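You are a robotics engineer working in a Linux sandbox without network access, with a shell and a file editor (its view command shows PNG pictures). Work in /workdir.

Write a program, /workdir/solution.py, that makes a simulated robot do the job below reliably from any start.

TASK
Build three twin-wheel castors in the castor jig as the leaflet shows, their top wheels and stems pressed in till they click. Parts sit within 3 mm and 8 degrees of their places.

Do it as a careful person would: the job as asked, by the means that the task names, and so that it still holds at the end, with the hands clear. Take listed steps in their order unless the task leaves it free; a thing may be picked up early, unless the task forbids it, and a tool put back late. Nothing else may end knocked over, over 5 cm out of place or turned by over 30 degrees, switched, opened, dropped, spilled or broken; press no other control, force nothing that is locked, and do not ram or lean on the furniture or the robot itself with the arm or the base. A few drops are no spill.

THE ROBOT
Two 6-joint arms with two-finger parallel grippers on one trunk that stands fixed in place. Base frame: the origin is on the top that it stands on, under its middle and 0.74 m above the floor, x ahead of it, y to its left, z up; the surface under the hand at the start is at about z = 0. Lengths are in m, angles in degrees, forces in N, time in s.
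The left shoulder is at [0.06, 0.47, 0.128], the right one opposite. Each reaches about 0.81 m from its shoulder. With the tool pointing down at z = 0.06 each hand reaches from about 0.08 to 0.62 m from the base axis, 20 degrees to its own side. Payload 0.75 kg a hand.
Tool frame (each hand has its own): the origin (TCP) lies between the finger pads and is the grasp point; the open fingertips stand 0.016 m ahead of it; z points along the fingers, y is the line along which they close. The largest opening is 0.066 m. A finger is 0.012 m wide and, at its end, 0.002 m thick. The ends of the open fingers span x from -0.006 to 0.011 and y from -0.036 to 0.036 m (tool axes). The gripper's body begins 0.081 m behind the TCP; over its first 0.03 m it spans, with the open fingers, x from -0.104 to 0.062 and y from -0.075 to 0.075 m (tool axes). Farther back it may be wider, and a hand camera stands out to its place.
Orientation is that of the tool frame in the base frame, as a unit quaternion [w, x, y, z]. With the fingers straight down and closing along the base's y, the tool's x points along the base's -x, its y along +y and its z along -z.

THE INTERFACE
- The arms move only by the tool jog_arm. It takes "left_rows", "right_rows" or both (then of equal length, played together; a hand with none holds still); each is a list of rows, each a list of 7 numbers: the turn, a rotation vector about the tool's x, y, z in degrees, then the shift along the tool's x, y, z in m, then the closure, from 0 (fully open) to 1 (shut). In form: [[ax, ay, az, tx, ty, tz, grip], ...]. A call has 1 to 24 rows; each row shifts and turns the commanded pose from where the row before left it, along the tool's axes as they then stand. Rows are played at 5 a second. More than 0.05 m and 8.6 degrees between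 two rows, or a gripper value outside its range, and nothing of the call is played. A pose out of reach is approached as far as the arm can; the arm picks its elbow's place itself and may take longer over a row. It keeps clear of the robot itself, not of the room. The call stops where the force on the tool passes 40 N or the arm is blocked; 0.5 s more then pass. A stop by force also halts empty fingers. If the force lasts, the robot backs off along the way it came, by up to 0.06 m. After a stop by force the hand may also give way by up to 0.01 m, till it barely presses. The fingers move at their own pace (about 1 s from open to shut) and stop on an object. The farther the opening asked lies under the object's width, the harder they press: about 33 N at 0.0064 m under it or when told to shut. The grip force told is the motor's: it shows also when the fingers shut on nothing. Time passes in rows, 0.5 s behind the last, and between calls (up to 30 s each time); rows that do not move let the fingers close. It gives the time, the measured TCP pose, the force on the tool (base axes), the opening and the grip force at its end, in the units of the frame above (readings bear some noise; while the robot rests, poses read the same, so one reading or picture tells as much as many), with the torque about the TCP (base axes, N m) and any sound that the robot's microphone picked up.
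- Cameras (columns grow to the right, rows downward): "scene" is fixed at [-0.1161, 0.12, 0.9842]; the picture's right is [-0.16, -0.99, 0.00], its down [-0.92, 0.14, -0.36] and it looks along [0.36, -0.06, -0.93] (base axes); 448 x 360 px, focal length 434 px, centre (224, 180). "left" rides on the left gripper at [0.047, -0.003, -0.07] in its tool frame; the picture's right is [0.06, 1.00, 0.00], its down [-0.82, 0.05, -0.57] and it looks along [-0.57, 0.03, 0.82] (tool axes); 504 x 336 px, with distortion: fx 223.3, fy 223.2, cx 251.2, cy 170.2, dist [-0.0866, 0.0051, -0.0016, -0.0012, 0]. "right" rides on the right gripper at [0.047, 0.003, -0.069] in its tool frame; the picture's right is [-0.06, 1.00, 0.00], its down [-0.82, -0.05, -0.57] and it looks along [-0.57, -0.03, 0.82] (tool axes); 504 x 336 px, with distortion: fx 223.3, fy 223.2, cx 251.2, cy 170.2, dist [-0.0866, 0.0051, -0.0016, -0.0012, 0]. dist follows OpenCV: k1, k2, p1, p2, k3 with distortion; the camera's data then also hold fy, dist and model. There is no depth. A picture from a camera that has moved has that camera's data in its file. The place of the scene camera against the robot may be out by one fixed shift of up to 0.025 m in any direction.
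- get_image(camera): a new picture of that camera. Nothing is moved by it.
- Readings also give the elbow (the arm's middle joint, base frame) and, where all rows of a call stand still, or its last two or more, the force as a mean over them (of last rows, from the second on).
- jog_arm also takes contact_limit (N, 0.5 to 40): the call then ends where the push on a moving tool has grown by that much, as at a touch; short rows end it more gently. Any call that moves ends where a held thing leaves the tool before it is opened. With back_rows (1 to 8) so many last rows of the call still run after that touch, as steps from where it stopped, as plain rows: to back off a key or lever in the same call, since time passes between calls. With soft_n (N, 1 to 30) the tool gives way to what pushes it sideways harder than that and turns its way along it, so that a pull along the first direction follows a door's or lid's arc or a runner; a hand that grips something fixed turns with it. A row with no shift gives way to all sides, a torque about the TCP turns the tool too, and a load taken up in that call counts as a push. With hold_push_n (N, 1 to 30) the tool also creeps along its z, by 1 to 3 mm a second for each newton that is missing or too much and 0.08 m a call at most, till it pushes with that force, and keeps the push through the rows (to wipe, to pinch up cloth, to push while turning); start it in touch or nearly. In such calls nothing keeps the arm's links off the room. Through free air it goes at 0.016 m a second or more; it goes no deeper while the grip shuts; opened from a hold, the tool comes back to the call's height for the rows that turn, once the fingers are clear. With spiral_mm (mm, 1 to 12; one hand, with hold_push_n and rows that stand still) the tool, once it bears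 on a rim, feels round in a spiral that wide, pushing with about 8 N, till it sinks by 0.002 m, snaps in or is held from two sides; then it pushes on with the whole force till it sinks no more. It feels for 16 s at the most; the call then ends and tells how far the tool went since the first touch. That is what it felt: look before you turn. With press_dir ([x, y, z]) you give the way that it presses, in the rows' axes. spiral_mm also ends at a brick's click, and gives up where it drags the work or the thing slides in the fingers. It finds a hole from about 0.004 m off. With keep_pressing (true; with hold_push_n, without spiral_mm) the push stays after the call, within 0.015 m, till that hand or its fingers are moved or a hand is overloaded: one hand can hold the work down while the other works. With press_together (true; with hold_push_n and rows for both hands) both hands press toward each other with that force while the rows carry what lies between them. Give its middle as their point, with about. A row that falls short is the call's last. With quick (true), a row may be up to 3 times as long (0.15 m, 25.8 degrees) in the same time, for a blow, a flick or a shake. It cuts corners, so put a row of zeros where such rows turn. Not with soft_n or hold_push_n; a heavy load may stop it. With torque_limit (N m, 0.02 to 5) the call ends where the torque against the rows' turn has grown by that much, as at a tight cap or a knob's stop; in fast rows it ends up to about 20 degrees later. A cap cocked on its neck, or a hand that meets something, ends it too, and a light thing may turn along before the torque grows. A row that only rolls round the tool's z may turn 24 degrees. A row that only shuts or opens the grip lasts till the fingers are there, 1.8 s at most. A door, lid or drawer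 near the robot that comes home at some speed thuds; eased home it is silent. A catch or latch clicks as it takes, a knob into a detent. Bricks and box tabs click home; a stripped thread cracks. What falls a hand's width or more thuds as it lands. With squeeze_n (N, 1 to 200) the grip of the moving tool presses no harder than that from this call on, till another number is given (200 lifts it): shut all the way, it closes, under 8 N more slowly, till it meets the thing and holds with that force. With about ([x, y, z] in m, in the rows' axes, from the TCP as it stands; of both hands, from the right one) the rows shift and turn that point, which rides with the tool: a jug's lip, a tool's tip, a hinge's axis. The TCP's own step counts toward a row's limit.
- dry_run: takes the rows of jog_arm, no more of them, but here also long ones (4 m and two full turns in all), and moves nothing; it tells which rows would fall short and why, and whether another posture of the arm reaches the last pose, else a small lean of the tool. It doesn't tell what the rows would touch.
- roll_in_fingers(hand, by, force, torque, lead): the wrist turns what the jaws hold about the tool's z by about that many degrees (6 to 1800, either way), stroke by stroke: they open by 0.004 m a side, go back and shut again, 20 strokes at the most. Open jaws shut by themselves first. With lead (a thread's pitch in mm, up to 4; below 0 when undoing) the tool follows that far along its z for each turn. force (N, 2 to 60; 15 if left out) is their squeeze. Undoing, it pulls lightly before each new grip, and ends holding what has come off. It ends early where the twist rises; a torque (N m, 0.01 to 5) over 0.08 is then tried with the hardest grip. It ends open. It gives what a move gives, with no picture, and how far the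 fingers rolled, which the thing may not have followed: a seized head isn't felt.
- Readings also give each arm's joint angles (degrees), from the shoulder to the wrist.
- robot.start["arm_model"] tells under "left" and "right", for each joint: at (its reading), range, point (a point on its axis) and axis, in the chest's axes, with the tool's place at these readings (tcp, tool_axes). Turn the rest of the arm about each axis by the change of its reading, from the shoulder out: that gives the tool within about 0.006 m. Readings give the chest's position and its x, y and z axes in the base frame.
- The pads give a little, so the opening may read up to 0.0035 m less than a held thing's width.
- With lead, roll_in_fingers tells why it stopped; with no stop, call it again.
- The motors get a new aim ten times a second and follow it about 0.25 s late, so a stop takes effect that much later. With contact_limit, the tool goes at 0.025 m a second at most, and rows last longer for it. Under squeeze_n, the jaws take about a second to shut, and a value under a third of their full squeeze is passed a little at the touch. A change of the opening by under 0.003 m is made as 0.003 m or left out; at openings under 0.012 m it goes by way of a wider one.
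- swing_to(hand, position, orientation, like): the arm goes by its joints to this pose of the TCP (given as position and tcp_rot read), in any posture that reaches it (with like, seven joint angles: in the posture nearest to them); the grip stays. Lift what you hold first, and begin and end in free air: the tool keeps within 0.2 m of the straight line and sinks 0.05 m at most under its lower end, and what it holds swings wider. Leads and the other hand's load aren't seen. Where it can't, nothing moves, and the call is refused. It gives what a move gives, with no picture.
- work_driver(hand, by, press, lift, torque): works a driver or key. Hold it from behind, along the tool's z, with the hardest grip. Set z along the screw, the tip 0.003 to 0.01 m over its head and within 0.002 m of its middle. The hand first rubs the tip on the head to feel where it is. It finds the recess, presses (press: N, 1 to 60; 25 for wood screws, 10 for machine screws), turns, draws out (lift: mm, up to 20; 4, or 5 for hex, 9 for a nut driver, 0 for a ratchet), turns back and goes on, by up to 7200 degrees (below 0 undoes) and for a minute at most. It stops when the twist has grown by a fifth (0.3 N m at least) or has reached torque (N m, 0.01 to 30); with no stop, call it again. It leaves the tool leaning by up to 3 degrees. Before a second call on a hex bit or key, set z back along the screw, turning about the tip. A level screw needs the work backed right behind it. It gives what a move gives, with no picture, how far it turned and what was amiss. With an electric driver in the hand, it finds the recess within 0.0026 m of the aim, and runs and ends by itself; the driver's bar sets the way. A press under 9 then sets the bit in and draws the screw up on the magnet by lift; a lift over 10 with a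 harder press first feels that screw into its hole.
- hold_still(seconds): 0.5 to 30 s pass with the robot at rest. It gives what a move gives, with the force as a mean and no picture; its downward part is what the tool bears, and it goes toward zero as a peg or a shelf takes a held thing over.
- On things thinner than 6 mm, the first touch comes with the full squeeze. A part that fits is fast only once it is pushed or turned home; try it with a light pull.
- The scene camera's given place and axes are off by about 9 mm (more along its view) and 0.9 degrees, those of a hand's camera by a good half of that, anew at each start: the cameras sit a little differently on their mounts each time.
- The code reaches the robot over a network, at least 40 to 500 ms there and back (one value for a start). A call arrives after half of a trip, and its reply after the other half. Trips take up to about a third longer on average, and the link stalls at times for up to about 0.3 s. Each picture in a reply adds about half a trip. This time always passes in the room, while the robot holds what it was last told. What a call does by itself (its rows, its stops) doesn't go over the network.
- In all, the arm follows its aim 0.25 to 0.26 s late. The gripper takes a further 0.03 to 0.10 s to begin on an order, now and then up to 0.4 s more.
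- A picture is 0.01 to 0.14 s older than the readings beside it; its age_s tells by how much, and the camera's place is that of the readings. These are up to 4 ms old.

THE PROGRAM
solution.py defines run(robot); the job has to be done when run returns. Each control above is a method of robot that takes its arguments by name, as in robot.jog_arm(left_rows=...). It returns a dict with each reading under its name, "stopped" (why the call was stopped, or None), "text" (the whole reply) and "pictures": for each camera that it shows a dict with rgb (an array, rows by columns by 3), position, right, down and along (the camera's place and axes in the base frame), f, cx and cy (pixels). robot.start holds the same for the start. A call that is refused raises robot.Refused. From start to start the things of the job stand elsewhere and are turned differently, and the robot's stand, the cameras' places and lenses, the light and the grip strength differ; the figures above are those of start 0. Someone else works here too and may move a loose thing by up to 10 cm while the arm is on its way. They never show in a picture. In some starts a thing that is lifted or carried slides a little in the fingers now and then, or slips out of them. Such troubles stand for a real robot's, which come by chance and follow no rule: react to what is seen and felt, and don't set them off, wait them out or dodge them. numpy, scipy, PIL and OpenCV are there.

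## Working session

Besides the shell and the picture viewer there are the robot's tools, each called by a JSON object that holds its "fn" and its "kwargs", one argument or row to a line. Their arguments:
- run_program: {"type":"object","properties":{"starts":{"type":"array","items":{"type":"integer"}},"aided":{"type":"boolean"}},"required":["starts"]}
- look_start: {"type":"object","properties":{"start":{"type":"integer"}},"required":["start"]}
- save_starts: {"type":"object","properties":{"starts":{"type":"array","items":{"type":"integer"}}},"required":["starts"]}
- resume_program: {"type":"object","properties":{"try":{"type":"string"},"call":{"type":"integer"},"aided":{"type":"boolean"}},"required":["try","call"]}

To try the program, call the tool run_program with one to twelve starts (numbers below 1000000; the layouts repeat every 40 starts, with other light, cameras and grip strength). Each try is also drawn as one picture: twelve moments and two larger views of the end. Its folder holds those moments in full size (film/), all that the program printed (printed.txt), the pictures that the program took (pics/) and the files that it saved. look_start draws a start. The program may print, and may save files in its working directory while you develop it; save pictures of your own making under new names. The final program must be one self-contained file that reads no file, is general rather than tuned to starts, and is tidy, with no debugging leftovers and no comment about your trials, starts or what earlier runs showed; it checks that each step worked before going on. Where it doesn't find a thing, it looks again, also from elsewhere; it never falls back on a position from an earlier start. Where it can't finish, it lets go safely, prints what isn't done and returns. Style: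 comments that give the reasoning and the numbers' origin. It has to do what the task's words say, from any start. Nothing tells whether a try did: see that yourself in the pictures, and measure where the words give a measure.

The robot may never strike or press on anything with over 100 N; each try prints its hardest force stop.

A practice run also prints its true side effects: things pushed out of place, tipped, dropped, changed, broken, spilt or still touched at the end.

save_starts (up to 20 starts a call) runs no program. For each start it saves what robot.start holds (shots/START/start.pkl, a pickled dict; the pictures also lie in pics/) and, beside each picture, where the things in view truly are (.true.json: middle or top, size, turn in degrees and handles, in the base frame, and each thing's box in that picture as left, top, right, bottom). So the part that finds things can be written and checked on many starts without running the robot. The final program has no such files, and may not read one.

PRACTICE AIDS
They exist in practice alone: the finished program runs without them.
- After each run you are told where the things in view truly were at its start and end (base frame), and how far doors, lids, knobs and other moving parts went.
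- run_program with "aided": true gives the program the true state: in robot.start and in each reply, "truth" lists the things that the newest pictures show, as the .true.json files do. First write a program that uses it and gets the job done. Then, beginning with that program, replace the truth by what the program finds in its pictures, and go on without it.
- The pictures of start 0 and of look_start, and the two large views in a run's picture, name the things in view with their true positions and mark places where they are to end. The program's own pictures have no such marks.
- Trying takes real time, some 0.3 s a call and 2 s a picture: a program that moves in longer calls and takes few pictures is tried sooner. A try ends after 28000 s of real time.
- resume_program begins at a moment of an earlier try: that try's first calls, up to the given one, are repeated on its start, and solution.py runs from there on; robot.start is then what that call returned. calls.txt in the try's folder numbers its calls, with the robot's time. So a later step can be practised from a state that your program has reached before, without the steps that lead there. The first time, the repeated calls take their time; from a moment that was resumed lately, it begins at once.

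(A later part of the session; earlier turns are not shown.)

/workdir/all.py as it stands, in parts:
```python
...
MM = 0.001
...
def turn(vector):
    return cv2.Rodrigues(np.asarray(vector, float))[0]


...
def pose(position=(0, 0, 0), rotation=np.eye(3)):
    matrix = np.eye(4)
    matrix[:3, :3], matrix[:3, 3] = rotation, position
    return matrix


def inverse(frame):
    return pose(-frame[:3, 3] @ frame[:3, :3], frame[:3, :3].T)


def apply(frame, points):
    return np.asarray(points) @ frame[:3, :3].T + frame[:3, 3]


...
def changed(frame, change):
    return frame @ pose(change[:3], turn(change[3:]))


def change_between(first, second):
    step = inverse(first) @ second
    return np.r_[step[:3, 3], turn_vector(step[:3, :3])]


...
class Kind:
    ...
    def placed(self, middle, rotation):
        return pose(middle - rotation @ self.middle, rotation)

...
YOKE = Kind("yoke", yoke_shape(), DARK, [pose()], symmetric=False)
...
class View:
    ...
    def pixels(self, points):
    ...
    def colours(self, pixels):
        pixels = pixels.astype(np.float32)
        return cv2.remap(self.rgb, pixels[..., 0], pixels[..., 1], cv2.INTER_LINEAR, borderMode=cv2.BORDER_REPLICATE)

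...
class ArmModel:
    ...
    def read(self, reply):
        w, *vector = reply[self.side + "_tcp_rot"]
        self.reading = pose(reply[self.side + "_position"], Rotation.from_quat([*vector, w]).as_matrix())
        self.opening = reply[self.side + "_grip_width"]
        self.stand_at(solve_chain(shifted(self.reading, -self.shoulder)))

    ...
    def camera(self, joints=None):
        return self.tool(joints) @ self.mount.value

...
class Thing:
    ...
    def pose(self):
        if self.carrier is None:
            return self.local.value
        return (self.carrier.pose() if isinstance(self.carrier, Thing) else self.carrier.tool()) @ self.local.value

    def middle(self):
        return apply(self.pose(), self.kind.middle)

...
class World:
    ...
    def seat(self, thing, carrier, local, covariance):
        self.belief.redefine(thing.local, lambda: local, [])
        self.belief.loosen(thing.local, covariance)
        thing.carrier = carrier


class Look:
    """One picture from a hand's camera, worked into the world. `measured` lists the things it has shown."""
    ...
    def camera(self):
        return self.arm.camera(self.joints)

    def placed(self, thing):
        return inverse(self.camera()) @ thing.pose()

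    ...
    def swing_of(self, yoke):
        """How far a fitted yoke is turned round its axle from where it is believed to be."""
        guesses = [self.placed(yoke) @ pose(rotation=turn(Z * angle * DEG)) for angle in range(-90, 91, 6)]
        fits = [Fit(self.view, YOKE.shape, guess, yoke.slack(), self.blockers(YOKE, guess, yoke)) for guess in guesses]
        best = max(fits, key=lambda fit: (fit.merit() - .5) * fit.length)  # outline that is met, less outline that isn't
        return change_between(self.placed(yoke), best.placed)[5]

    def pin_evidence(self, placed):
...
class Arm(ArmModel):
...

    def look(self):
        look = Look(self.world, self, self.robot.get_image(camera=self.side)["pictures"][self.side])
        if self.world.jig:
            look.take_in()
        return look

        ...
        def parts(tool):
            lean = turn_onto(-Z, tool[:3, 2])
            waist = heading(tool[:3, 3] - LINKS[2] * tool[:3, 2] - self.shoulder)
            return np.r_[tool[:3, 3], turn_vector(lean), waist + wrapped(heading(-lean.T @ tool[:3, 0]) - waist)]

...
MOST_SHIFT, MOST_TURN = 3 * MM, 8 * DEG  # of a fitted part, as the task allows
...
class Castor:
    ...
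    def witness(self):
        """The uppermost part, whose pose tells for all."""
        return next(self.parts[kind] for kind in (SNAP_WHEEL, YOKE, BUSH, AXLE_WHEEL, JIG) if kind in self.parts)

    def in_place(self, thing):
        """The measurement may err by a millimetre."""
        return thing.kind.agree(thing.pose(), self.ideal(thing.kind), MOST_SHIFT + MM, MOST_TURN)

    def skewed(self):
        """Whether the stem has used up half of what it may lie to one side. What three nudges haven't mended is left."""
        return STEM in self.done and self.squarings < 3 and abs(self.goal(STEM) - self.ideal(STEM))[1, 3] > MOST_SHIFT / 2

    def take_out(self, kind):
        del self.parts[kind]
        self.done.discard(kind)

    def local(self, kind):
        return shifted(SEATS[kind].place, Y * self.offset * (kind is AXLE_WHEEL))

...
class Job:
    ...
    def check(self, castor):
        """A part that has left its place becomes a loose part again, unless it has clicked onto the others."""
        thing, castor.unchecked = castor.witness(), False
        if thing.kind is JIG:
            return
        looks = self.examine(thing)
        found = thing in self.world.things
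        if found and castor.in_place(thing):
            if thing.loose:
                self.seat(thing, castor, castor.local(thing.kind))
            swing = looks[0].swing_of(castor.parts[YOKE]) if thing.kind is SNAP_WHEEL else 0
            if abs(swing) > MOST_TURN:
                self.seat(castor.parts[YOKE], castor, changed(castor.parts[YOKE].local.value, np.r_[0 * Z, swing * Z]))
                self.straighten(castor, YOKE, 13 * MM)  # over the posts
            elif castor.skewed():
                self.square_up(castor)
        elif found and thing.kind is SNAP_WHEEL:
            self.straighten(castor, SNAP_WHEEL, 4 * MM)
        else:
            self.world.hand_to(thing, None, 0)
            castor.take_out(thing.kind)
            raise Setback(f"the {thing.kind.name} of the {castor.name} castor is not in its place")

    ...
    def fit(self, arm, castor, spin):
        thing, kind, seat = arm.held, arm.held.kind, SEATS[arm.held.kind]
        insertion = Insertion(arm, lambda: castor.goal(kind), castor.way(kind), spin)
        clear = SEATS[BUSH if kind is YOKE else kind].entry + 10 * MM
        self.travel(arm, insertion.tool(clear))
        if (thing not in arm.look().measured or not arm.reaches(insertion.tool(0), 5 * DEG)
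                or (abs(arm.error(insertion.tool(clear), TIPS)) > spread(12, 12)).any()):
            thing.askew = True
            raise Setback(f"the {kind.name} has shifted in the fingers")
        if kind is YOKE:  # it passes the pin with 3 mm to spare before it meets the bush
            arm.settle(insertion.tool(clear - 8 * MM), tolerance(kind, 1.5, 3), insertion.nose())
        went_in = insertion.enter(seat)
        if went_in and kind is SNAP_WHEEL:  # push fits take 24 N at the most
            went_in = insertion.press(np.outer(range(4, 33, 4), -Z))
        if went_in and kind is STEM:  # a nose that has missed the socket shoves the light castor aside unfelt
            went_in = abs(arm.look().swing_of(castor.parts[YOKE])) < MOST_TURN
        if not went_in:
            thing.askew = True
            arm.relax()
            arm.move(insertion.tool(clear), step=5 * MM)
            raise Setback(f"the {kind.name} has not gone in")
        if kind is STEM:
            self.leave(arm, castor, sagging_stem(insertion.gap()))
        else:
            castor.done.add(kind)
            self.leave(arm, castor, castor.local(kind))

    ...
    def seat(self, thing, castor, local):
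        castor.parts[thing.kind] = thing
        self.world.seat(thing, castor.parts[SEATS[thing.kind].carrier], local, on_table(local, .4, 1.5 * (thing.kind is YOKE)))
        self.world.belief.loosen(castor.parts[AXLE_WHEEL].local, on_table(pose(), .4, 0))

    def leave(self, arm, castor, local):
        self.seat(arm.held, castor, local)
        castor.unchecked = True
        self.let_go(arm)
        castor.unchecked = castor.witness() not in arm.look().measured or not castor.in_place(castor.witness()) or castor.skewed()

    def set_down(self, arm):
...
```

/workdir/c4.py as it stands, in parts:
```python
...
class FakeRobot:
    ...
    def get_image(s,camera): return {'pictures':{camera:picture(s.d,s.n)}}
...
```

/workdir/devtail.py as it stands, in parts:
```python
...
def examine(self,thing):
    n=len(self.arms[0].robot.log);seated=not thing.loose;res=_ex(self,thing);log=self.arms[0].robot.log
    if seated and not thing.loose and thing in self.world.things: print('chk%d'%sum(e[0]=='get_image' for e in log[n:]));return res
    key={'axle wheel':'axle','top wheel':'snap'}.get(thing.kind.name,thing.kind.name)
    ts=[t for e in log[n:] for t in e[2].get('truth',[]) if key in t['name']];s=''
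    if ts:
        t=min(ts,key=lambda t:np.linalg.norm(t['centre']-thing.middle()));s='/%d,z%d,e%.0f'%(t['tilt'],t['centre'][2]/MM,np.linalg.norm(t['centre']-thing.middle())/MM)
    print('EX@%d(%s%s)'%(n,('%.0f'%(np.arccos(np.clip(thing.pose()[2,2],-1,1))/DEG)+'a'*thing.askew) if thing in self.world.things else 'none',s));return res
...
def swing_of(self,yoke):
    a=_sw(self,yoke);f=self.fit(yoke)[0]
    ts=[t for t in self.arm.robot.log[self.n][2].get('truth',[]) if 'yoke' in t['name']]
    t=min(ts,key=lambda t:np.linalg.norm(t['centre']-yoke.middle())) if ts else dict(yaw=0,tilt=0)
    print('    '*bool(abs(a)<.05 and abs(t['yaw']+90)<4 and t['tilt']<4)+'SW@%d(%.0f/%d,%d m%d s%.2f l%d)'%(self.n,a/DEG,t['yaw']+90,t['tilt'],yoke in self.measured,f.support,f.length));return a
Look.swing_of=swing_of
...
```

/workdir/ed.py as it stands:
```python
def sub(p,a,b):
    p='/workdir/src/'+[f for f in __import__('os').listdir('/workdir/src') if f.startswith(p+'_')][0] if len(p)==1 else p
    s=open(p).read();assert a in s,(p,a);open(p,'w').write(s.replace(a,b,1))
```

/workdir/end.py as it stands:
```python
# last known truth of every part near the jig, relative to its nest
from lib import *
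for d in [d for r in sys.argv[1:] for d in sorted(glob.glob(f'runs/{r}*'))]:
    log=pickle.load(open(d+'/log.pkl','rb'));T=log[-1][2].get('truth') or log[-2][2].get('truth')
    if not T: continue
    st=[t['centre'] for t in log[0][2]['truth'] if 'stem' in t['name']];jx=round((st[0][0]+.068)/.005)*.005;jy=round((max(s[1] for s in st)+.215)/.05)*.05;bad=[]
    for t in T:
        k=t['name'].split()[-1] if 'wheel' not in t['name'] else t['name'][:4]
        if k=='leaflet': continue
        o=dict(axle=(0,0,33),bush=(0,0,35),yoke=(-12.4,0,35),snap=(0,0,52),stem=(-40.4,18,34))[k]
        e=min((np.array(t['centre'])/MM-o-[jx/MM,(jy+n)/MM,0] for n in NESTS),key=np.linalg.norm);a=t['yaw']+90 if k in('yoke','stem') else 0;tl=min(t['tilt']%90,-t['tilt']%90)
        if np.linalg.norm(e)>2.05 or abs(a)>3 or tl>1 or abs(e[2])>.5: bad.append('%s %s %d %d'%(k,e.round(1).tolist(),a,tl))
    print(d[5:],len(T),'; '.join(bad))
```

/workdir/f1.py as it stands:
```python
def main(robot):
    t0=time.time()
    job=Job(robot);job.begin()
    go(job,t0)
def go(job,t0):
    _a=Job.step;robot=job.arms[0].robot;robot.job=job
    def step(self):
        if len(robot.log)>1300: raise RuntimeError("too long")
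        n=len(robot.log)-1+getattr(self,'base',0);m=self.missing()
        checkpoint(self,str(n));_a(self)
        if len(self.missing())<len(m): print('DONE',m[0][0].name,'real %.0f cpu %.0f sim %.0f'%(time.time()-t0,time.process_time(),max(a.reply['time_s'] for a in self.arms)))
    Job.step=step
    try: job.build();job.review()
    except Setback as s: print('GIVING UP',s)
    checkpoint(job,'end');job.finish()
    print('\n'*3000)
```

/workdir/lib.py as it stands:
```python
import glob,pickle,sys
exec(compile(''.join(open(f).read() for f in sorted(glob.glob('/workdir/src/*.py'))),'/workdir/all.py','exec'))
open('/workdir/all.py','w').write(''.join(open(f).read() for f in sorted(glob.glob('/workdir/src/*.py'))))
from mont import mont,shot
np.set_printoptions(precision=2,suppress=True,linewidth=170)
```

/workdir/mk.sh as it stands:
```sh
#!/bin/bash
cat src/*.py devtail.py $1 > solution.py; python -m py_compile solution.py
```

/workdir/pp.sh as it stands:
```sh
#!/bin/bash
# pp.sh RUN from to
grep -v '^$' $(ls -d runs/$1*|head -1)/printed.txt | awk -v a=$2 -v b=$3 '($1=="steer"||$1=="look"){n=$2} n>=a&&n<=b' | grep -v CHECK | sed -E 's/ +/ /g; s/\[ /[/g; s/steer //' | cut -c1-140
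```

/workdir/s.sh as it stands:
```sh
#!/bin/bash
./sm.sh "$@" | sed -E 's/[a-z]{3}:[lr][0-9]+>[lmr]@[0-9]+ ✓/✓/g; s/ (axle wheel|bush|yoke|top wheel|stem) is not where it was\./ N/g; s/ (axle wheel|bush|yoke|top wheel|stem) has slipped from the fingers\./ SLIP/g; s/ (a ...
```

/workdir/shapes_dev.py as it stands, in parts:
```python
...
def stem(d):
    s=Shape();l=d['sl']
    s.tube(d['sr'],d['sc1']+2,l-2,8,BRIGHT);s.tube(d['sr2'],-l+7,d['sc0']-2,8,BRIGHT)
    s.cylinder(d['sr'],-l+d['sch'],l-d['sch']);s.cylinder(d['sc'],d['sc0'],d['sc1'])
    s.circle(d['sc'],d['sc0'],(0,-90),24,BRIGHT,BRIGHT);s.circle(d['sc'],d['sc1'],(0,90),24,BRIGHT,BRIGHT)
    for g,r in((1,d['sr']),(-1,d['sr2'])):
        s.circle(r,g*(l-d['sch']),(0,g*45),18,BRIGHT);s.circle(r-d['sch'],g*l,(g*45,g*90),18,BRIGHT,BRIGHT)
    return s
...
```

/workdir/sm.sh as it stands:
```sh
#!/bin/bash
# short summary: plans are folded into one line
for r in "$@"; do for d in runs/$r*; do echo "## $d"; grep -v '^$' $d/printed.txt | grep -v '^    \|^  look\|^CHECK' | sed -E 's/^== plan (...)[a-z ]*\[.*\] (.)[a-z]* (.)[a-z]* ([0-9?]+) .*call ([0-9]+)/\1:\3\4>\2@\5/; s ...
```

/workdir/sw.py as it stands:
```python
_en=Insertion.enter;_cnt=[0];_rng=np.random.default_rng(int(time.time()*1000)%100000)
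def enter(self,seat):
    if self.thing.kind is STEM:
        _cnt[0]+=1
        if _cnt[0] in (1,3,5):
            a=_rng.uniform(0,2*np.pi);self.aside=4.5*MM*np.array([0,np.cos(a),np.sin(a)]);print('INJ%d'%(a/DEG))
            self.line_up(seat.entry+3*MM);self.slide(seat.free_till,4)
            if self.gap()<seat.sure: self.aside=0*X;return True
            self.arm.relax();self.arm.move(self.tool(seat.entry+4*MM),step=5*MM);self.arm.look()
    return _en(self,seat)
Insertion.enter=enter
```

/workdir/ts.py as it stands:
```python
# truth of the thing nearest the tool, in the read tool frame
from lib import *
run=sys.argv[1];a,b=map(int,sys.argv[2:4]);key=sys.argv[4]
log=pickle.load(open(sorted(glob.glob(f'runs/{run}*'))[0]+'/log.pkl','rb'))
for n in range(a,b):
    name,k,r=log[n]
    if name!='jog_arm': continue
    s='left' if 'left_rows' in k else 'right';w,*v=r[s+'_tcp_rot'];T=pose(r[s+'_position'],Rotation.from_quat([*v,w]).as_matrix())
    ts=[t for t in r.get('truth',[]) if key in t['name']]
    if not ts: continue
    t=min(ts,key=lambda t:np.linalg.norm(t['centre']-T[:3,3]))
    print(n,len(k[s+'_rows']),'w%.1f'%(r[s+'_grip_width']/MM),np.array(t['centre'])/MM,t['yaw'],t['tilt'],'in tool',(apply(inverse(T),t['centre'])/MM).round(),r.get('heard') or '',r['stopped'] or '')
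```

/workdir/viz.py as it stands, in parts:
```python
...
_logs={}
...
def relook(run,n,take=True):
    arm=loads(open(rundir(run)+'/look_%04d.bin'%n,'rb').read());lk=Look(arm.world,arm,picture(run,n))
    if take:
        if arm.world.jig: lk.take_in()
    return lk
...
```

View /workdir/v/a.png

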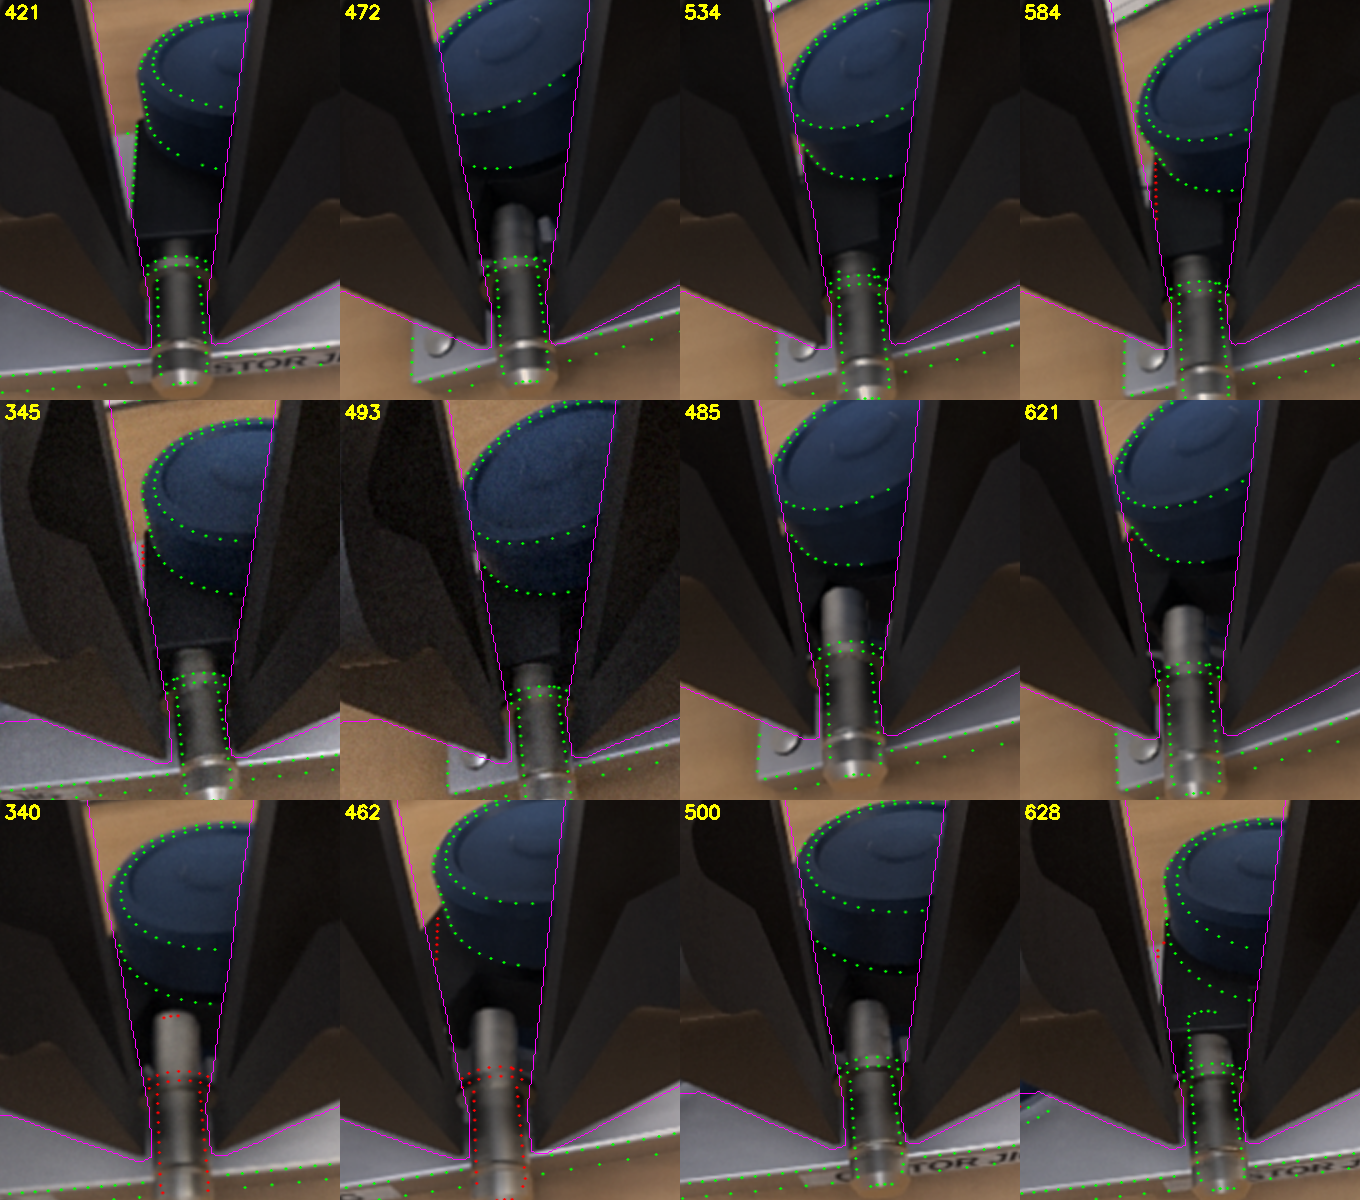

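```bash
cd /workdir && cat > v8.py <<'EOF'
from viz import *
from viz import _logs
import re
for d in sorted(glob.glob('runs/037*')):
    txt=open(d+'/printed.txt').read();out=[]
    for m in re.finditer(r'look (\d+) [^\n]*held[^\n]*\n *SW@\d+\(\S+/(-?\d+)',txt):
        n=int(m[1]);lk=relook(d,n);st=lk.arm.held
        def b(zs):
            p=apply(st.pose(),np.outer(zs,Z)*MM)+Z*4.75*MM
            return np.median(lk.view.colours(lk.view.pixels(apply(inverse(lk.camera()),p))[None])[...,1])
        out.append((int(m[2]),int(b(np.linspace(14,18,5))),int(b(np.linspace(23,26,4))),int(b(np.linspace(-10,-3,4)))))
    print(d,out);_logs.clear()
EOF
python v8.py; python viz.py 037_start63 f632 f634 f636 f638 f640 r640
```

```text
runs/037_start55 [(-5, 26, 21, 78), (-2, 21, 18, 76), (-17, 59, 8, 54), (-2, 24, 22, 62), (-4, 26, 24, 65)]
runs/037_start56 [(0, 26, 23, 77), (-2, 23, 16, 75), (-3, 27, 22, 80), (-2, 23, 20, 66), (1, 25, 22, 66), (1, 22, 21, 67), (1, 24, 20, 69)]
runs/037_start57 [(-5, 28, 24, 74), (-3, 26, 19, 79), (-22, 122, 10, 57), (-2, 23, 21, 57), (-27, 116, 3, 56), (1, 25, 21, 59)]
runs/037_start61 [(-23, 120, 9, 81), (-4, 27, 20, 72), (-5, 31, 25, 72), (-3, 26, 18, 71)]
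runs/037_start62 [(-30, 119, 4, 82), (-1, 29, 24, 74), (-2, 26, 21, 77)]
runs/037_start63 [(-3, 26, 22, 80), (1, 25, 18, 80), (-18, 91, 5, 77), (-1, 27, 22, 69), (-3, 26, 22, 78)]
```

View /workdir/v/a.png

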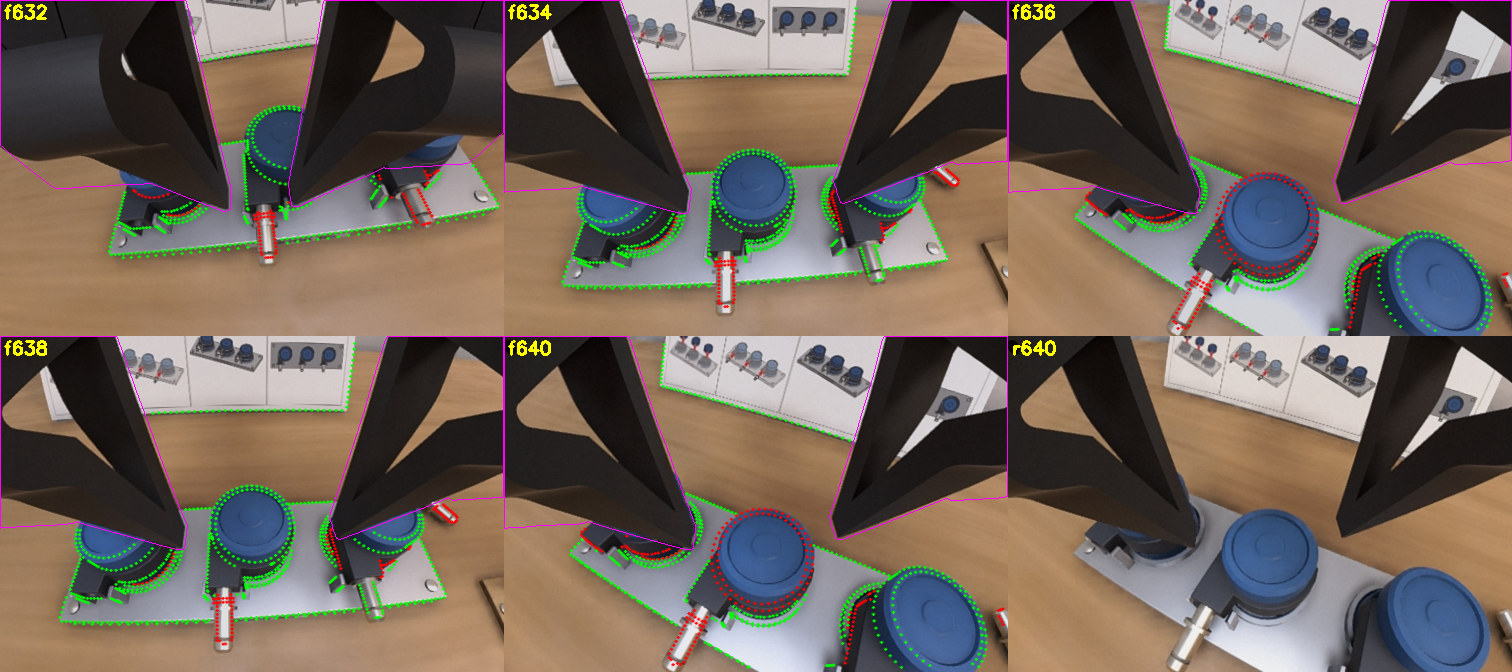

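```bash
cd /workdir && python - <<'EOF'
from ed import sub
sub('g','''        """How far a fitted yoke is turned round its axle from where it is believed to be."""''','''        """How far a fitted yoke is turned round its axle."""''')
sub('g','''        return change_between(self.placed(yoke), best.placed)[5]
''','''        return change_between(self.placed(self.world.jig), best.placed)[5]

    def shows_nose(self, stem):
        """Bare steel is 50 grey levels or more brighter than the dark yoke beyond it; a socket round it is not."""
        points = apply(stem.pose(), np.linspace((13, 23), (17, 26), 5)[..., None] * Z * MM) + Z * 4.75 * MM
        nose, beyond = np.median(self.view.colours(self.view.pixels(apply(inverse(self.camera()), points)))[..., 1], axis=0)
        return nose > beyond + 25
''')
sub('h','''    def look(self):
        look = Look(self.world, self, self.robot.get_image(camera=self.side)["pictures"][self.side])
        if self.world.jig:
''','''    def look(self, learn=True):
        look = Look(self.world, self, self.robot.get_image(camera=self.side)["pictures"][self.side])
        if learn and self.world.jig:
''')
sub('j','''            went_in = abs(arm.look().swing_of(castor.parts[YOKE])) < MOST_TURN
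''','''            went_in = not arm.look(learn=False).shows_nose(thing)
''')
sub('j','''        looks = self.examine(thing)
        found =''','''        self.seat(thing, castor, castor.local(thing.kind))  # what was seen tilted has mostly dropped back
        looks = self.examine(thing)
        found =''')
sub('j','changed(castor.parts[YOKE].local.value, np.r_[0 * Z, swing * Z]))','castor.local(YOKE) @ pose(rotation=turn(Z * swing)))')
sub('j','''        castor.unchecked = castor.witness() not in arm.look().measured or not castor.in_place(castor.witness()) or castor.skewed()
''','''        castor.unchecked = castor.witness() not in arm.look().measured or not castor.in_order()
''')
sub('j','''    def take_out(self, kind):''','''    def in_order(self):
        return all(self.in_place(self.parts[kind]) for kind in self.done) and not self.skewed()

    def take_out(self, kind):''')
open('devtail.py','a').write('''
_sn=Look.shows_nose
def shows_nose(self,stem):
    a=_sn(self,stem)
    ts=[t for t in self.arm.robot.log[self.n][2].get('truth',[]) if 'yoke' in t['name']]
    t=min(ts,key=lambda t:np.linalg.norm(t['centre']-stem.middle())) if ts else dict(yaw=0,tilt=0)
    print('    '*bool(not a and abs(t['yaw']+90)<7)+'NOSE@%d(%d/%d)'%(self.n,a,t['yaw']+90));return a
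Look.shows_nose=shows_nose
''')
EOF
sed -i "s/ and t\['tilt'\]<4)/)/" devtail.py; ./mk.sh "f1.py sw.py"; ./pp.sh 037_start55 584 614
```

```text
 look 584 right ji le st* to* held [-0. 0. 0. -0. 0. 0.1] 14.3
SW@584(1/-4,88 m0 s0.23 l28)
 look 588 right ji le yo* st* to* 
 look 591 left ji le yo* st* to* 
 592 [0.5 -1.5 1.2 -0.7 0.1 0.1] 234 push 0 [4.9, -10.3, -1.1] z 42.2 x 249.5 
 593 [-0.2 0. 0.9 -0.5 0.2 0.1] 34 push 0 [3.7, -8.5, -2.1] z 41.8 x 248.8 
 594 [-0. 0.2 -0.5 0.7 0.7 -0.2] 0134 push 0 [2.0, -0.4, 4.0] z 24.4 x 249.0 
 look 595 left ji le yo* st* to* 
 597 [-1.5 -0.2 0.5 -0.2 0.1 -0.4] 012345 push 0 [-5.5, 9.6, 0.0] z 35.1 x 276.9 
 598 [1.4 0. 0.3 -0.1 -0.3 -0.1] 012345 push 1 [-5.8, 10.3, -1.0] z 34.9 x 279.3 
 599 [3.8 0.8 0.7 -0.1 -0.3 -0.1] 012345 push 2 [-6.8, 8.2, 0.8] z 35.3 x 284.0 
 600 [-0.8 -0.3 1. 0. -0.2 -0.4] 012345 push 4 [-13.3, 15.1, 3.3] z 35.6 x 284.2 
 601 [-0.9 -0.5 1.1 0. -0.2 -0.4] 012345 push 8 [-12.6, 10.0, 7.9] z 35.7 x 284.3 
 602 [-0.8 -0.6 1.1 0. -0.2 -0.4] 012345 push 10 [-14.6, 10.4, 9.1] z 35.7 x 284.5 
 603 [-0.8 -0.8 1.2 0. -0.2 -0.6] 012345 push 12 [-14.8, 8.1, 10.9] z 35.8 x 284.7 
 604 [-0.9 -1. 1.2 -0.1 -0.2 -0.7] 012345 push 14 [-23.0, 19.5, 8.5] z 35.8 x 284.8 
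 605 [0.1 -0.9 1.4 -0.1 -0.3 -0.7] 012345 push 17 [-22.4, 14.7, 6.8] z 36.0 x 285.9 snap
 606 [-0.2 -1.1 1.5 -0.2 -0.2 -0.3] 012345 push 5 [-9.8, 7.1, 5.9] z 36.1 x 285.7 
 608 [-0.3 -0.4 1.3 0.1 -0. -0.3] 34 push 0 [1.6, -3.1, -0.9] z 36.4 x 284.8 
 look 612 left ji le yo* st* st* to* 
DONE stem real 1302 cpu 152 sim 1075
 look 614 left ji le yo* yo* to* to* 
chk1
SW@614(0/0,91 m1 s0.91 l71)
```

{"fn": "run_program", "kwargs": {
  "starts": [64,65,66,67,68,69],
  "aided": true
}}

```text
start 64: the program ran to its end; ended at 802 s after 558 calls; force stops 0; side effects: none; picture: runs/038_start64/film.png
truly, at the start (base frame, m): axle wheel middle [0.178, 0.035, 0.021], turned 104.0 degrees; castor yoke middle [0.384, 0.207, 0.008], turned -71.0 degrees; axle wheel middle [-0.006, 0.227, 0.021], turned -5.0 degrees; brass bush middle [0.196, 0.15, 0.008], turned -68.0 degrees; castor yoke middle [0.318, 0.32, 0.008], turned -69.0 degrees; axle wheel middle [0.185, 0.261, 0.021], turned -95.0 degrees; brass bush middle [0.374, 0.517, 0.008], turned 34.0 degrees; castor yoke middle [0.309, 0.423, 0.008], turned -64.0 degrees; snap wheel middle [0.342, 0.104, 0.008], turned -78.0 degrees; castor stem middle [0.187, -0.164, 0.021], turned -90.0 degrees; snap wheel middle [0.275, -0.368, 0.008], turned 78.0 degrees; castor stem middle [0.187, -0.211, 0.021], turned -90.0 degrees; snap wheel middle [0.109, -0.247, 0.008], turned -20.0 degrees; castor stem middle [0.187, -0.256, 0.021], turned -90.0 degrees; leaflet middle [0.541, 0.163, 0.133], turned -90.0 degrees
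truly, at the end (base frame, m): axle wheel middle [0.255, -0.035, 0.033], turned 86.0 degrees; castor yoke middle [0.243, -0.035, 0.035], turned -91.0 degrees; axle wheel middle [0.256, 0.05, 0.033], turned 36.0 degrees; castor yoke middle [0.243, 0.135, 0.035], turned -91.0 degrees; axle wheel middle [0.256, 0.135, 0.033], turned -98.0 degrees; castor yoke middle [0.243, 0.05, 0.035], turned -90.0 degrees; snap wheel middle [0.256, 0.135, 0.052], turned -126.0 degrees; castor stem middle [0.215, 0.068, 0.034], turned -91.0 degrees; snap wheel middle [0.256, 0.05, 0.052], turned 120.0 degrees; castor stem middle [0.216, 0.153, 0.034], turned -90.0 degrees; snap wheel middle [0.255, -0.035, 0.052], turned -38.0 degrees; castor stem middle [0.215, -0.016, 0.034], turned -91.0 degrees

start 65: the program ran to its end; ended at 1060 s after 673 calls; force stops 0; side effects: none; picture: runs/038_start65/film.png
truly, at the start (base frame, m): axle wheel middle [0.116, -0.126, 0.021], turned 1.0 degrees; castor yoke middle [0.399, 0.051, 0.008], turned -100.0 degrees; axle wheel middle [0.253, 0.18, 0.021], turned -60.0 degrees; castor yoke middle [0.349, 0.247, 0.008], turned -80.0 degrees; axle wheel middle [0.517, 0.259, 0.021], turned -76.0 degrees; brass bush middle [0.321, 0.106, 0.008], turned -48.0 degrees; castor yoke middle [0.3, 0.354, 0.008], turned -53.0 degrees; snap wheel middle [0.437, -0.143, 0.008], turned 109.0 degrees; castor stem middle [0.237, -0.264, 0.021], turned -90.0 degrees; snap wheel middle [0.062, -0.249, 0.008], turned 75.0 degrees; snap wheel middle [0.349, -0.451, 0.008], turned 60.0 degrees; castor stem middle [0.237, -0.356, 0.021], turned -90.0 degrees; leaflet middle [0.601, -0.097, 0.133], turned -88.0 degrees
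truly, at the end (base frame, m): axle wheel middle [0.306, -0.135, 0.033], turned 12.0 degrees; castor yoke middle [0.294, -0.135, 0.035], turned -90.0 degrees; axle wheel middle [0.305, -0.049, 0.033], turned -59.0 degrees; castor yoke middle [0.293, 0.035, 0.035], turned -91.0 degrees; axle wheel middle [0.306, 0.035, 0.033], turned -82.0 degrees; castor yoke middle [0.293, -0.05, 0.035], turned -89.0 degrees; snap wheel middle [0.306, 0.035, 0.052], turned 179.0 degrees; castor stem middle [0.266, 0.053, 0.034], turned -91.0 degrees; snap wheel middle [0.306, -0.135, 0.052], turned 71.0 degrees; castor stem middle [0.266, -0.117, 0.034], turned -90.0 degrees; snap wheel middle [0.305, -0.049, 0.052], turned 120.0 degrees; castor stem middle [0.265, -0.032, 0.034], turned -88.0 degrees

start 66: the program ran to its end; ended at 1304 s after 726 calls; force stops 0; side effects: none; picture: runs/038_start66/film.png
truly, at the start (base frame, m): axle wheel middle [0.26, 0.302, 0.021], turned 35.0 degrees; brass bush middle [0.379, -0.061, 0.008], turned -34.0 degrees; castor yoke middle [0.401, 0.184, 0.008], turned -70.0 degrees; axle wheel middle [0.192, 0.051, 0.021], turned -52.0 degrees; brass bush middle [0.124, 0.028, 0.008], turned 17.0 degrees; castor yoke middle [0.388, 0.283, 0.008], turned -99.0 degrees; axle wheel middle [0.309, 0.219, 0.021], turned -90.0 degrees; brass bush middle [0.487, 0.181, 0.008], turned 145.0 degrees; castor yoke middle [0.359, 0.363, 0.008], turned -79.0 degrees; snap wheel middle [0.412, -0.391, 0.008], turned -10.0 degrees; castor stem middle [0.237, -0.215, 0.021], turned -90.0 degrees; snap wheel middle [0.116, -0.123, 0.008], turned -120.0 degrees; castor stem middle [0.237, -0.261, 0.021], turned -90.0 degrees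; snap wheel middle [0.157, -0.208, 0.008], turned -104.0 degrees; castor stem middle [0.237, -0.306, 0.021], turned -90.0 degrees; leaflet middle [0.547, -0.093, 0.133], turned -78.0 degrees
truly, at the end (base frame, m): axle wheel middle [0.305, 0.084, 0.033], turned 38.0 degrees; castor yoke middle [0.293, 0.084, 0.035], turned -90.0 degrees; axle wheel middle [0.306, -0.085, 0.033], turned -65.0 degrees; castor yoke middle [0.293, 0.0, 0.035], turned -91.0 degrees; axle wheel middle [0.306, 0.0, 0.033], turned -83.0 degrees; castor yoke middle [0.293, -0.085, 0.035], turned -90.0 degrees; snap wheel middle [0.306, -0.085, 0.052], turned 38.0 degrees; castor stem middle [0.265, 0.102, 0.034], turned -88.0 degrees; snap wheel middle [0.305, 0.085, 0.052], turned -75.0 degrees; castor stem middle [0.265, -0.067, 0.034], turned -90.0 degrees; snap wheel middle [0.306, 0.0, 0.052], turned -82.0 degrees; castor stem middle [0.265, 0.018, 0.034], turned -90.0 degrees

start 67: the program ran to its end; ended at 969 s after 632 calls; force stops 0; side effects: none; picture: runs/038_start67/film.png
truly, at the start (base frame, m): axle wheel middle [0.267, 0.353, 0.021], turned -82.0 degrees; brass bush middle [0.372, -0.078, 0.008], turned -122.0 degrees; castor yoke middle [0.364, 0.178, 0.008], turned -102.0 degrees; axle wheel middle [0.195, -0.122, 0.021], turned 45.0 degrees; brass bush middle [0.325, 0.359, 0.008], turned -14.0 degrees; castor yoke middle [0.486, 0.292, 0.008], turned -108.0 degrees; axle wheel middle [0.053, 0.328, 0.021], turned 57.0 degrees; brass bush middle [0.202, 0.419, 0.008], turned 120.0 degrees; castor yoke middle [0.394, 0.317, 0.008], turned -62.0 degrees; snap wheel middle [0.33, -0.249, 0.008], turned -55.0 degrees; castor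 stem middle [0.237, -0.215, 0.021], turned -90.0 degrees; snap wheel middle [0.437, -0.456, 0.008], turned 71.0 degrees; castor stem middle [0.237, -0.261, 0.021], turned -90.0 degrees; snap wheel middle [0.321, -0.166, 0.008], turned -123.0 degrees; castor stem middle [0.237, -0.306, 0.021], turned -90.0 degrees; leaflet middle [0.565, -0.084, 0.133], turned -78.0 degrees
truly, at the end (base frame, m): axle wheel middle [0.306, 0.0, 0.033], turned -86.0 degrees; castor yoke middle [0.294, -0.086, 0.035], turned -90.0 degrees; axle wheel middle [0.306, -0.085, 0.033], turned 51.0 degrees; castor yoke middle [0.293, 0.085, 0.035], turned -90.0 degrees; axle wheel middle [0.306, 0.085, 0.033], turned 85.0 degrees; castor yoke middle [0.293, 0.0, 0.035], turned -90.0 degrees; snap wheel middle [0.306, 0.0, 0.052], turned -15.0 degrees; castor stem middle [0.265, 0.103, 0.034], turned -92.0 degrees; snap wheel middle [0.306, 0.085, 0.052], turned 138.0 degrees; castor stem middle [0.265, -0.067, 0.034], turned -90.0 degrees; snap wheel middle [0.306, -0.085, 0.052], turned -134.0 degrees; castor stem middle [0.265, 0.018, 0.034], turned -89.0 degrees

start 68: the program ran to its end; ended at 1189 s after 666 calls; force stops 0; side effects: none; picture: runs/038_start68/film.png
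truly, at the start (base frame, m): axle wheel middle [0.267, 0.329, 0.021], turned -19.0 degrees; brass bush middle [0.383, 0.058, 0.008], turned -108.0 degrees; castor yoke middle [0.315, 0.1, 0.008], turned -71.0 degrees; axle wheel middle [0.154, 0.349, 0.021], turned 89.0 degrees; brass bush middle [0.424, -0.091, 0.008], turned 56.0 degrees; castor yoke middle [0.338, 0.187, 0.008], turned -107.0 degrees; axle wheel middle [0.467, 0.203, 0.021], turned 25.0 degrees; brass bush middle [0.233, -0.204, 0.008], turned 156.0 degrees; castor yoke middle [0.257, 0.195, 0.008], turned -104.0 degrees; snap wheel middle [0.352, -0.38, 0.008], turned -17.0 degrees; castor stem middle [0.237, -0.314, 0.021], turned -90.0 degrees; snap wheel middle [0.087, -0.11, 0.008], turned 99.0 degrees; castor stem middle [0.237, -0.361, 0.021], turned -90.0 degrees; snap wheel middle [0.392, -0.194, 0.008], turned 49.0 degrees; castor stem middle [0.237, -0.406, 0.021], turned -90.0 degrees; leaflet middle [0.59, -0.132, 0.133], turned -88.0 degrees
truly, at the end (base frame, m): axle wheel middle [0.305, -0.014, 0.033], turned -59.0 degrees; castor yoke middle [0.293, -0.101, 0.035], turned -91.0 degrees; axle wheel middle [0.306, -0.185, 0.033], turned 36.0 degrees; castor yoke middle [0.293, -0.185, 0.035], turned -91.0 degrees; axle wheel middle [0.306, -0.1, 0.033], turned -9.0 degrees; castor yoke middle [0.293, -0.014, 0.035], turned -90.0 degrees; snap wheel middle [0.305, -0.014, 0.052], turned 31.0 degrees; castor stem middle [0.265, 0.004, 0.034], turned -91.0 degrees; snap wheel middle [0.306, -0.1, 0.052], turned 101.0 degrees; castor stem middle [0.265, -0.082, 0.034], turned -91.0 degrees; snap wheel middle [0.306, -0.185, 0.052], turned 70.0 degrees; castor stem middle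 [0.266, -0.166, 0.034], turned -91.0 degrees

start 69: the program ran to its end; ended at 1327 s after 698 calls; force stops 0; side effects: none; picture: runs/038_start69/film.png
truly, at the start (base frame, m): axle wheel middle [0.261, 0.443, 0.021], turned 174.0 degrees; brass bush middle [0.469, 0.303, 0.008], turned 102.0 degrees; castor yoke middle [0.437, 0.078, 0.008], turned -101.0 degrees; axle wheel middle [0.197, -0.052, 0.021], turned 144.0 degrees; brass bush middle [0.253, 0.323, 0.008], turned 178.0 degrees; castor yoke middle [0.287, 0.265, 0.008], turned -82.0 degrees; axle wheel middle [0.179, 0.062, 0.021], turned 64.0 degrees; brass bush middle [0.357, 0.063, 0.008], turned 176.0 degrees; castor yoke middle [0.391, 0.27, 0.008], turned -90.0 degrees; snap wheel middle [0.486, -0.392, 0.008], turned -40.0 degrees; castor stem middle [0.237, -0.265, 0.021], turned -90.0 degrees; snap wheel middle [0.387, -0.131, 0.008], turned -63.0 degrees; castor stem middle [0.237, -0.311, 0.021], turned -90.0 degrees; snap wheel middle [0.369, -0.432, 0.008], turned 63.0 degrees; castor stem middle [0.237, -0.356, 0.021], turned -90.0 degrees; leaflet middle [0.592, -0.053, 0.133], turned -90.0 degrees
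truly, at the end (base frame, m): axle wheel middle [0.305, 0.035, 0.033], turned 162.0 degrees; castor yoke middle [0.292, -0.05, 0.035], turned -90.0 degrees; axle wheel middle [0.305, -0.05, 0.033], turned 130.0 degrees; castor yoke middle [0.293, -0.136, 0.035], turned -91.0 degrees; axle wheel middle [0.306, -0.135, 0.033], turned -6.0 degrees; castor yoke middle [0.293, 0.035, 0.035], turned -90.0 degrees; snap wheel middle [0.305, 0.035, 0.052], turned 37.0 degrees; castor stem middle [0.265, 0.053, 0.034], turned -90.0 degrees; snap wheel middle [0.305, -0.05, 0.052], turned -32.0 degrees; castor stem middle [0.266, -0.117, 0.034], turned -90.0 degrees; snap wheel middle [0.306, -0.135, 0.052], turned 128.0 degrees; castor stem middle [0.264, -0.032, 0.034], turned -91.0 degrees
```

```bash
cd /workdir && W=1500 ./s.sh 038; python end.py 038
```

```text
## runs/038_start64
✓✓axl:r0>r@62 N EX@68(0/0,z21,e1) ✓✓✓✓✓✓✓top:r0>r@254 miss8 miss9 miss8 ✓✓✓ste:r0>r@361 INJ61 fingers have missed the stem in its socket. chk1 ✓✓ste:r0>m@486 INJ265 miss13 ✓chk1 chk1 chk1 
## runs/038_start65
✓✓✓✓✓✓✓✓yok:r24>r@208 yoke has shifted in the fingers. T@220 chk1 EX@231(0/90,z8,e4) ✓✓✓✓ste:r0>r@339 INJ227 NOSE@360(1/-28) stem has not gone in. T@363 chk1 SW@371(-31/-28,90 m0 s0.32 l76) STR-yoke chk1 EX@391(83/97,z8,e6) ✓ste:r0>l@451 INJ321 miss13 NOSE@490(1/-24) stem has not gone in. T@493 chk1 SW@503(-26/-25,90 m0 s0.19 l69) STR-yoke chk1 EX@522(83/97,z8,e4) ✓chk1 chk1 ste:l1>l@605 INJ30 ✓chk1 chk1 chk1 
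## runs/038_start66
✓✓✓✓✓✓✓✓yok:l21>r@221 N EX@223(0/90,z8,e2) yok:l0>r@232 T@241 ✓✓✓✓ste:r0>r@354 INJ353 NOSE@380(1/-12) stem has not gone in. T@383 chk1 SW@393(-6/-6,90 m1 s1.00 l72) EX@394(83/97,z8,e1) ✓chk1 ste:r0>m@458 INJ273 NOSE@485(1/-22) stem has not gone in. T@488 chk1 SW@497(-24/-22,90 m0 s0.28 l72) STR-yoke chk1 EX@523(83/97,z8,e1) ✓ste:r1>l@590 INJ147 NOSE@621(1/-17) stem has not gone in. T@624 chk1 SW@635(-17/-16,90 m0 s0.21 l71) STR-yoke chk1 EX@657(83/97,z8,e1) ✓chk1 chk1 chk1 
## runs/038_start67
✓✓✓✓✓✓yok:l0>l@151 miss12 miss17 ✓✓yok:l14>r@209 T@218 yok:r0>r@226 miss11 ✓✓✓top:r2>l@311 N EX@317(0/0,z8,e5) ✓ste:r0>r@356 INJ220 NOSE@374(1/-21) stem has not gone in. T@377 chk1 SW@386(-21/-21,90 m0 s0.26 l81) STR-yoke chk1 EX@404(83/97,z8,e3) ✓ste:r0>m@463 INJ227 NOSE@488(1/-23) stem has not gone in. T@491 chk1 SW@500(-24/-23,90 m0 s0.23 l77) STR-yoke chk1 EX@522(83/97,z8,e3) ✓ste:l1>l@578 INJ117 ✓chk1 chk1 chk1 
## runs/038_start68
✓axl:l3>m@44 N EX@48(0/0,z21,e6) ✓axl:l5>r@78 T@88 ✓✓✓✓✓yok:l16>m@223 miss17 miss17 ✓yok:l0>r@266 T@275 ✓✓✓✓ste:r0>r@384 INJ214 NOSE@405(1/-22) stem has not gone in. T@408 chk1 SW@420(-23/-21,90 m0 s0.25 l77) STR-yoke chk1 EX@439(83/97,z8,e3) ✓chk1 SW@496(3/3,91 m1 s0.92 l71) chk1 ste:r0>m@509 stem has shifted in the fingers. T@526 chk1 EX@536(83/97,z8,e6) ste:r1>l@545 INJ46 fingers have missed the stem in its socket. chk1 SW@582(-3/-3,92 m1 s1.00 l64) ✓✓chk1 chk1 chk1 
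## runs/038_start69
✓✓✓✓✓bus:l5>r@143 T@153 ✓✓✓yok:l14>r@230 T@239 ✓✓✓✓ste:r0>r@340 INJ223 NOSE@359(1/-21) stem has not gone in. T@362 chk1 SW@371(-22/-21,90 m0 s0.30 l76) STR-yoke chk1 EX@392(83/97,z8,e6) ✓ste:r0>l@447 INJ2 NOSE@467(1/-10) stem has not gone in. T@470 chk1 SW@483(-13/-12,90 m0 s0.21 l70) STR-yoke chk1 EX@502(83/97,z8,e5) ✓ste:l1>l@570 INJ188 NOSE@591(1/-21) stem has not gone in. T@594 chk1 SW@603(-22/-20,90 m0 s0.16 l69) STR-yoke chk1 EX@627(83/97,z8,e5) ste:l1>l@636 miss15 ✓chk1 chk1 chk1 
038_start64 13 
038_start65 12 
038_start66 14 
038_start67 12 
038_start68 14 yoke [0.4, 0.0, 0.0] -1 2; stem [1.4, 1.0, 0.0] -1 2
038_start69 12 yoke [-0.6, 0.0, 0.0] 0 2; yoke [0.4, 0.0, 0.0] 0 2; stem [0.4, 0.0, 0.0] 0 2; stem [-0.6, 0.0, 0.0] -1 2
```

```bash
cd /workdir && cp -r src src_bak7; for r in 038_start64 038_start68; do grep -B9 "missed the stem" runs/$r/printed.txt | grep -v CHECK | cut -c1-130; done; python ts.py 038_start64 384 396 stem;  python ts.py 038_start68 570 582 stem; grep -n "swing_to" runs/035_start1008/calls.txt
```

```text
  look 378 right  held [0. 0. 0. 0. 0. 0.] 14.5
    NOSE@378(0/-4)
  look 382 right ji le yo* yo* st to* 
  look 385 left ji le yo* to* 
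    steer 386 [ 0.4 -1.8  3.3 -0.4  0.1  0.4] 134 push 0 [-0.9, 5.3, 2.2] z 46.0 x 200.6 
    steer 387 [ 0.2 -0.9  1.   0.2  0.1  0.4] 134 push 0 [-3.5, 12.4, -0.5] z 43.8 x 200.4 
    steer 388 [ 0.  -0.6  0.2  1.5  0.5  0. ] 134 push 0 [-3.0, 8.0, 1.2] z 26.9 x 200.2 
  look 389 left ji le yo* to* 
Setback: the fingers have missed the stem in its socket.
  look 565 right  held [0. 0. 0. 0. 0. 0.] 14.3
    NOSE@565(0/-5)
  look 569 right ji le to* yo* 
  look 572 left ji le to* yo* 
    steer 573 [-0.7  0.7 -0.4  0.1  0.  -0.5] 1234 push 0 [0.8, -0.3, 3.0] z 41.0 x 247.1 
    steer 574 [ 0.6 -0.2  1.   0.6 -0.1 -0.7] 134 push 0 [0.3, -0.3, 3.2] z 26.4 x 248.5 
    steer 575 [ 0.3  0.3  0.1  0.8  0.  -0.7] 134 push 0 [-1.9, 4.9, 2.0] z 25.5 x 248.1 
  look 576 left ji le to* yo* 
Setback: the fingers have missed the stem in its socket.
384 22 w22.9 [207. -15.  32.] -95.0 99 in tool [  4. -10.  40.]  
386 2 w22.9 [207. -15.  32.] -95.0 99 in tool [ 5. -5. 29.]  
387 2 w22.9 [207. -15.  32.] -95.0 99 in tool [ 4. -6. 27.]  
388 2 w22.9 [207. -15.  32.] -95.0 99 in tool [ 3. -5. 10.]  
390 3 w13.2 [208. -18.  32.] -92.0 99 in tool [ 2. -7.  9.]  
391 3 w22.3 [208. -18.  32.] -92.0 98 in tool [ 2. -6.  9.]  
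392 8 w22.3 [208. -18.  32.] -92.0 98 in tool [ 4. -7. 49.]  
393 22 w22.3 [208. -18.  32.] -92.0 98 in tool [  45. -512.  281.]  
394 20 w65.9 [208. -18.  32.] -92.0 98 in tool [29.  2. 68.]  
570 21 w27.3 [ 349. -271.    8.] -55.0 97 in tool [-85. 246. 288.]  
571 21 w22.0 [257.   6.  31.] -97.0 102 in tool [ 1. -3. 39.]  
573 2 w22.0 [257.   6.  31.] -97.0 102 in tool [-0. -5. 27.]  
574 2 w22.0 [257.   6.  31.] -97.0 102 in tool [-1. -4. 12.]  
575 2 w22.0 [257.   6.  31.] -97.0 102 in tool [-1. -4. 12.]  
577 3 w12.1 [256.   6.  31.] -95.0 102 in tool [-1. -3. 11.]  
578 3 w22.0 [257.   6.  31.] -96.0 102 in tool [-3. -4. 11.]  
579 7 w22.0 [257.   6.  31.] -96.0 102 in tool [ 2. -4. 49.]  
580 21 w22.0 [257.   6.  31.] -96.0 102 in tool [  23. -490.  272.]  
581 21 w66.0 [257.   6.  31.] -96.0 102 in tool [32. 22. 71.]  
1:1 1.4 s swing_to
3:3 5.7 s swing_to
408:408 601.2 s swing_to
568:568 885.8 s swing_to
```

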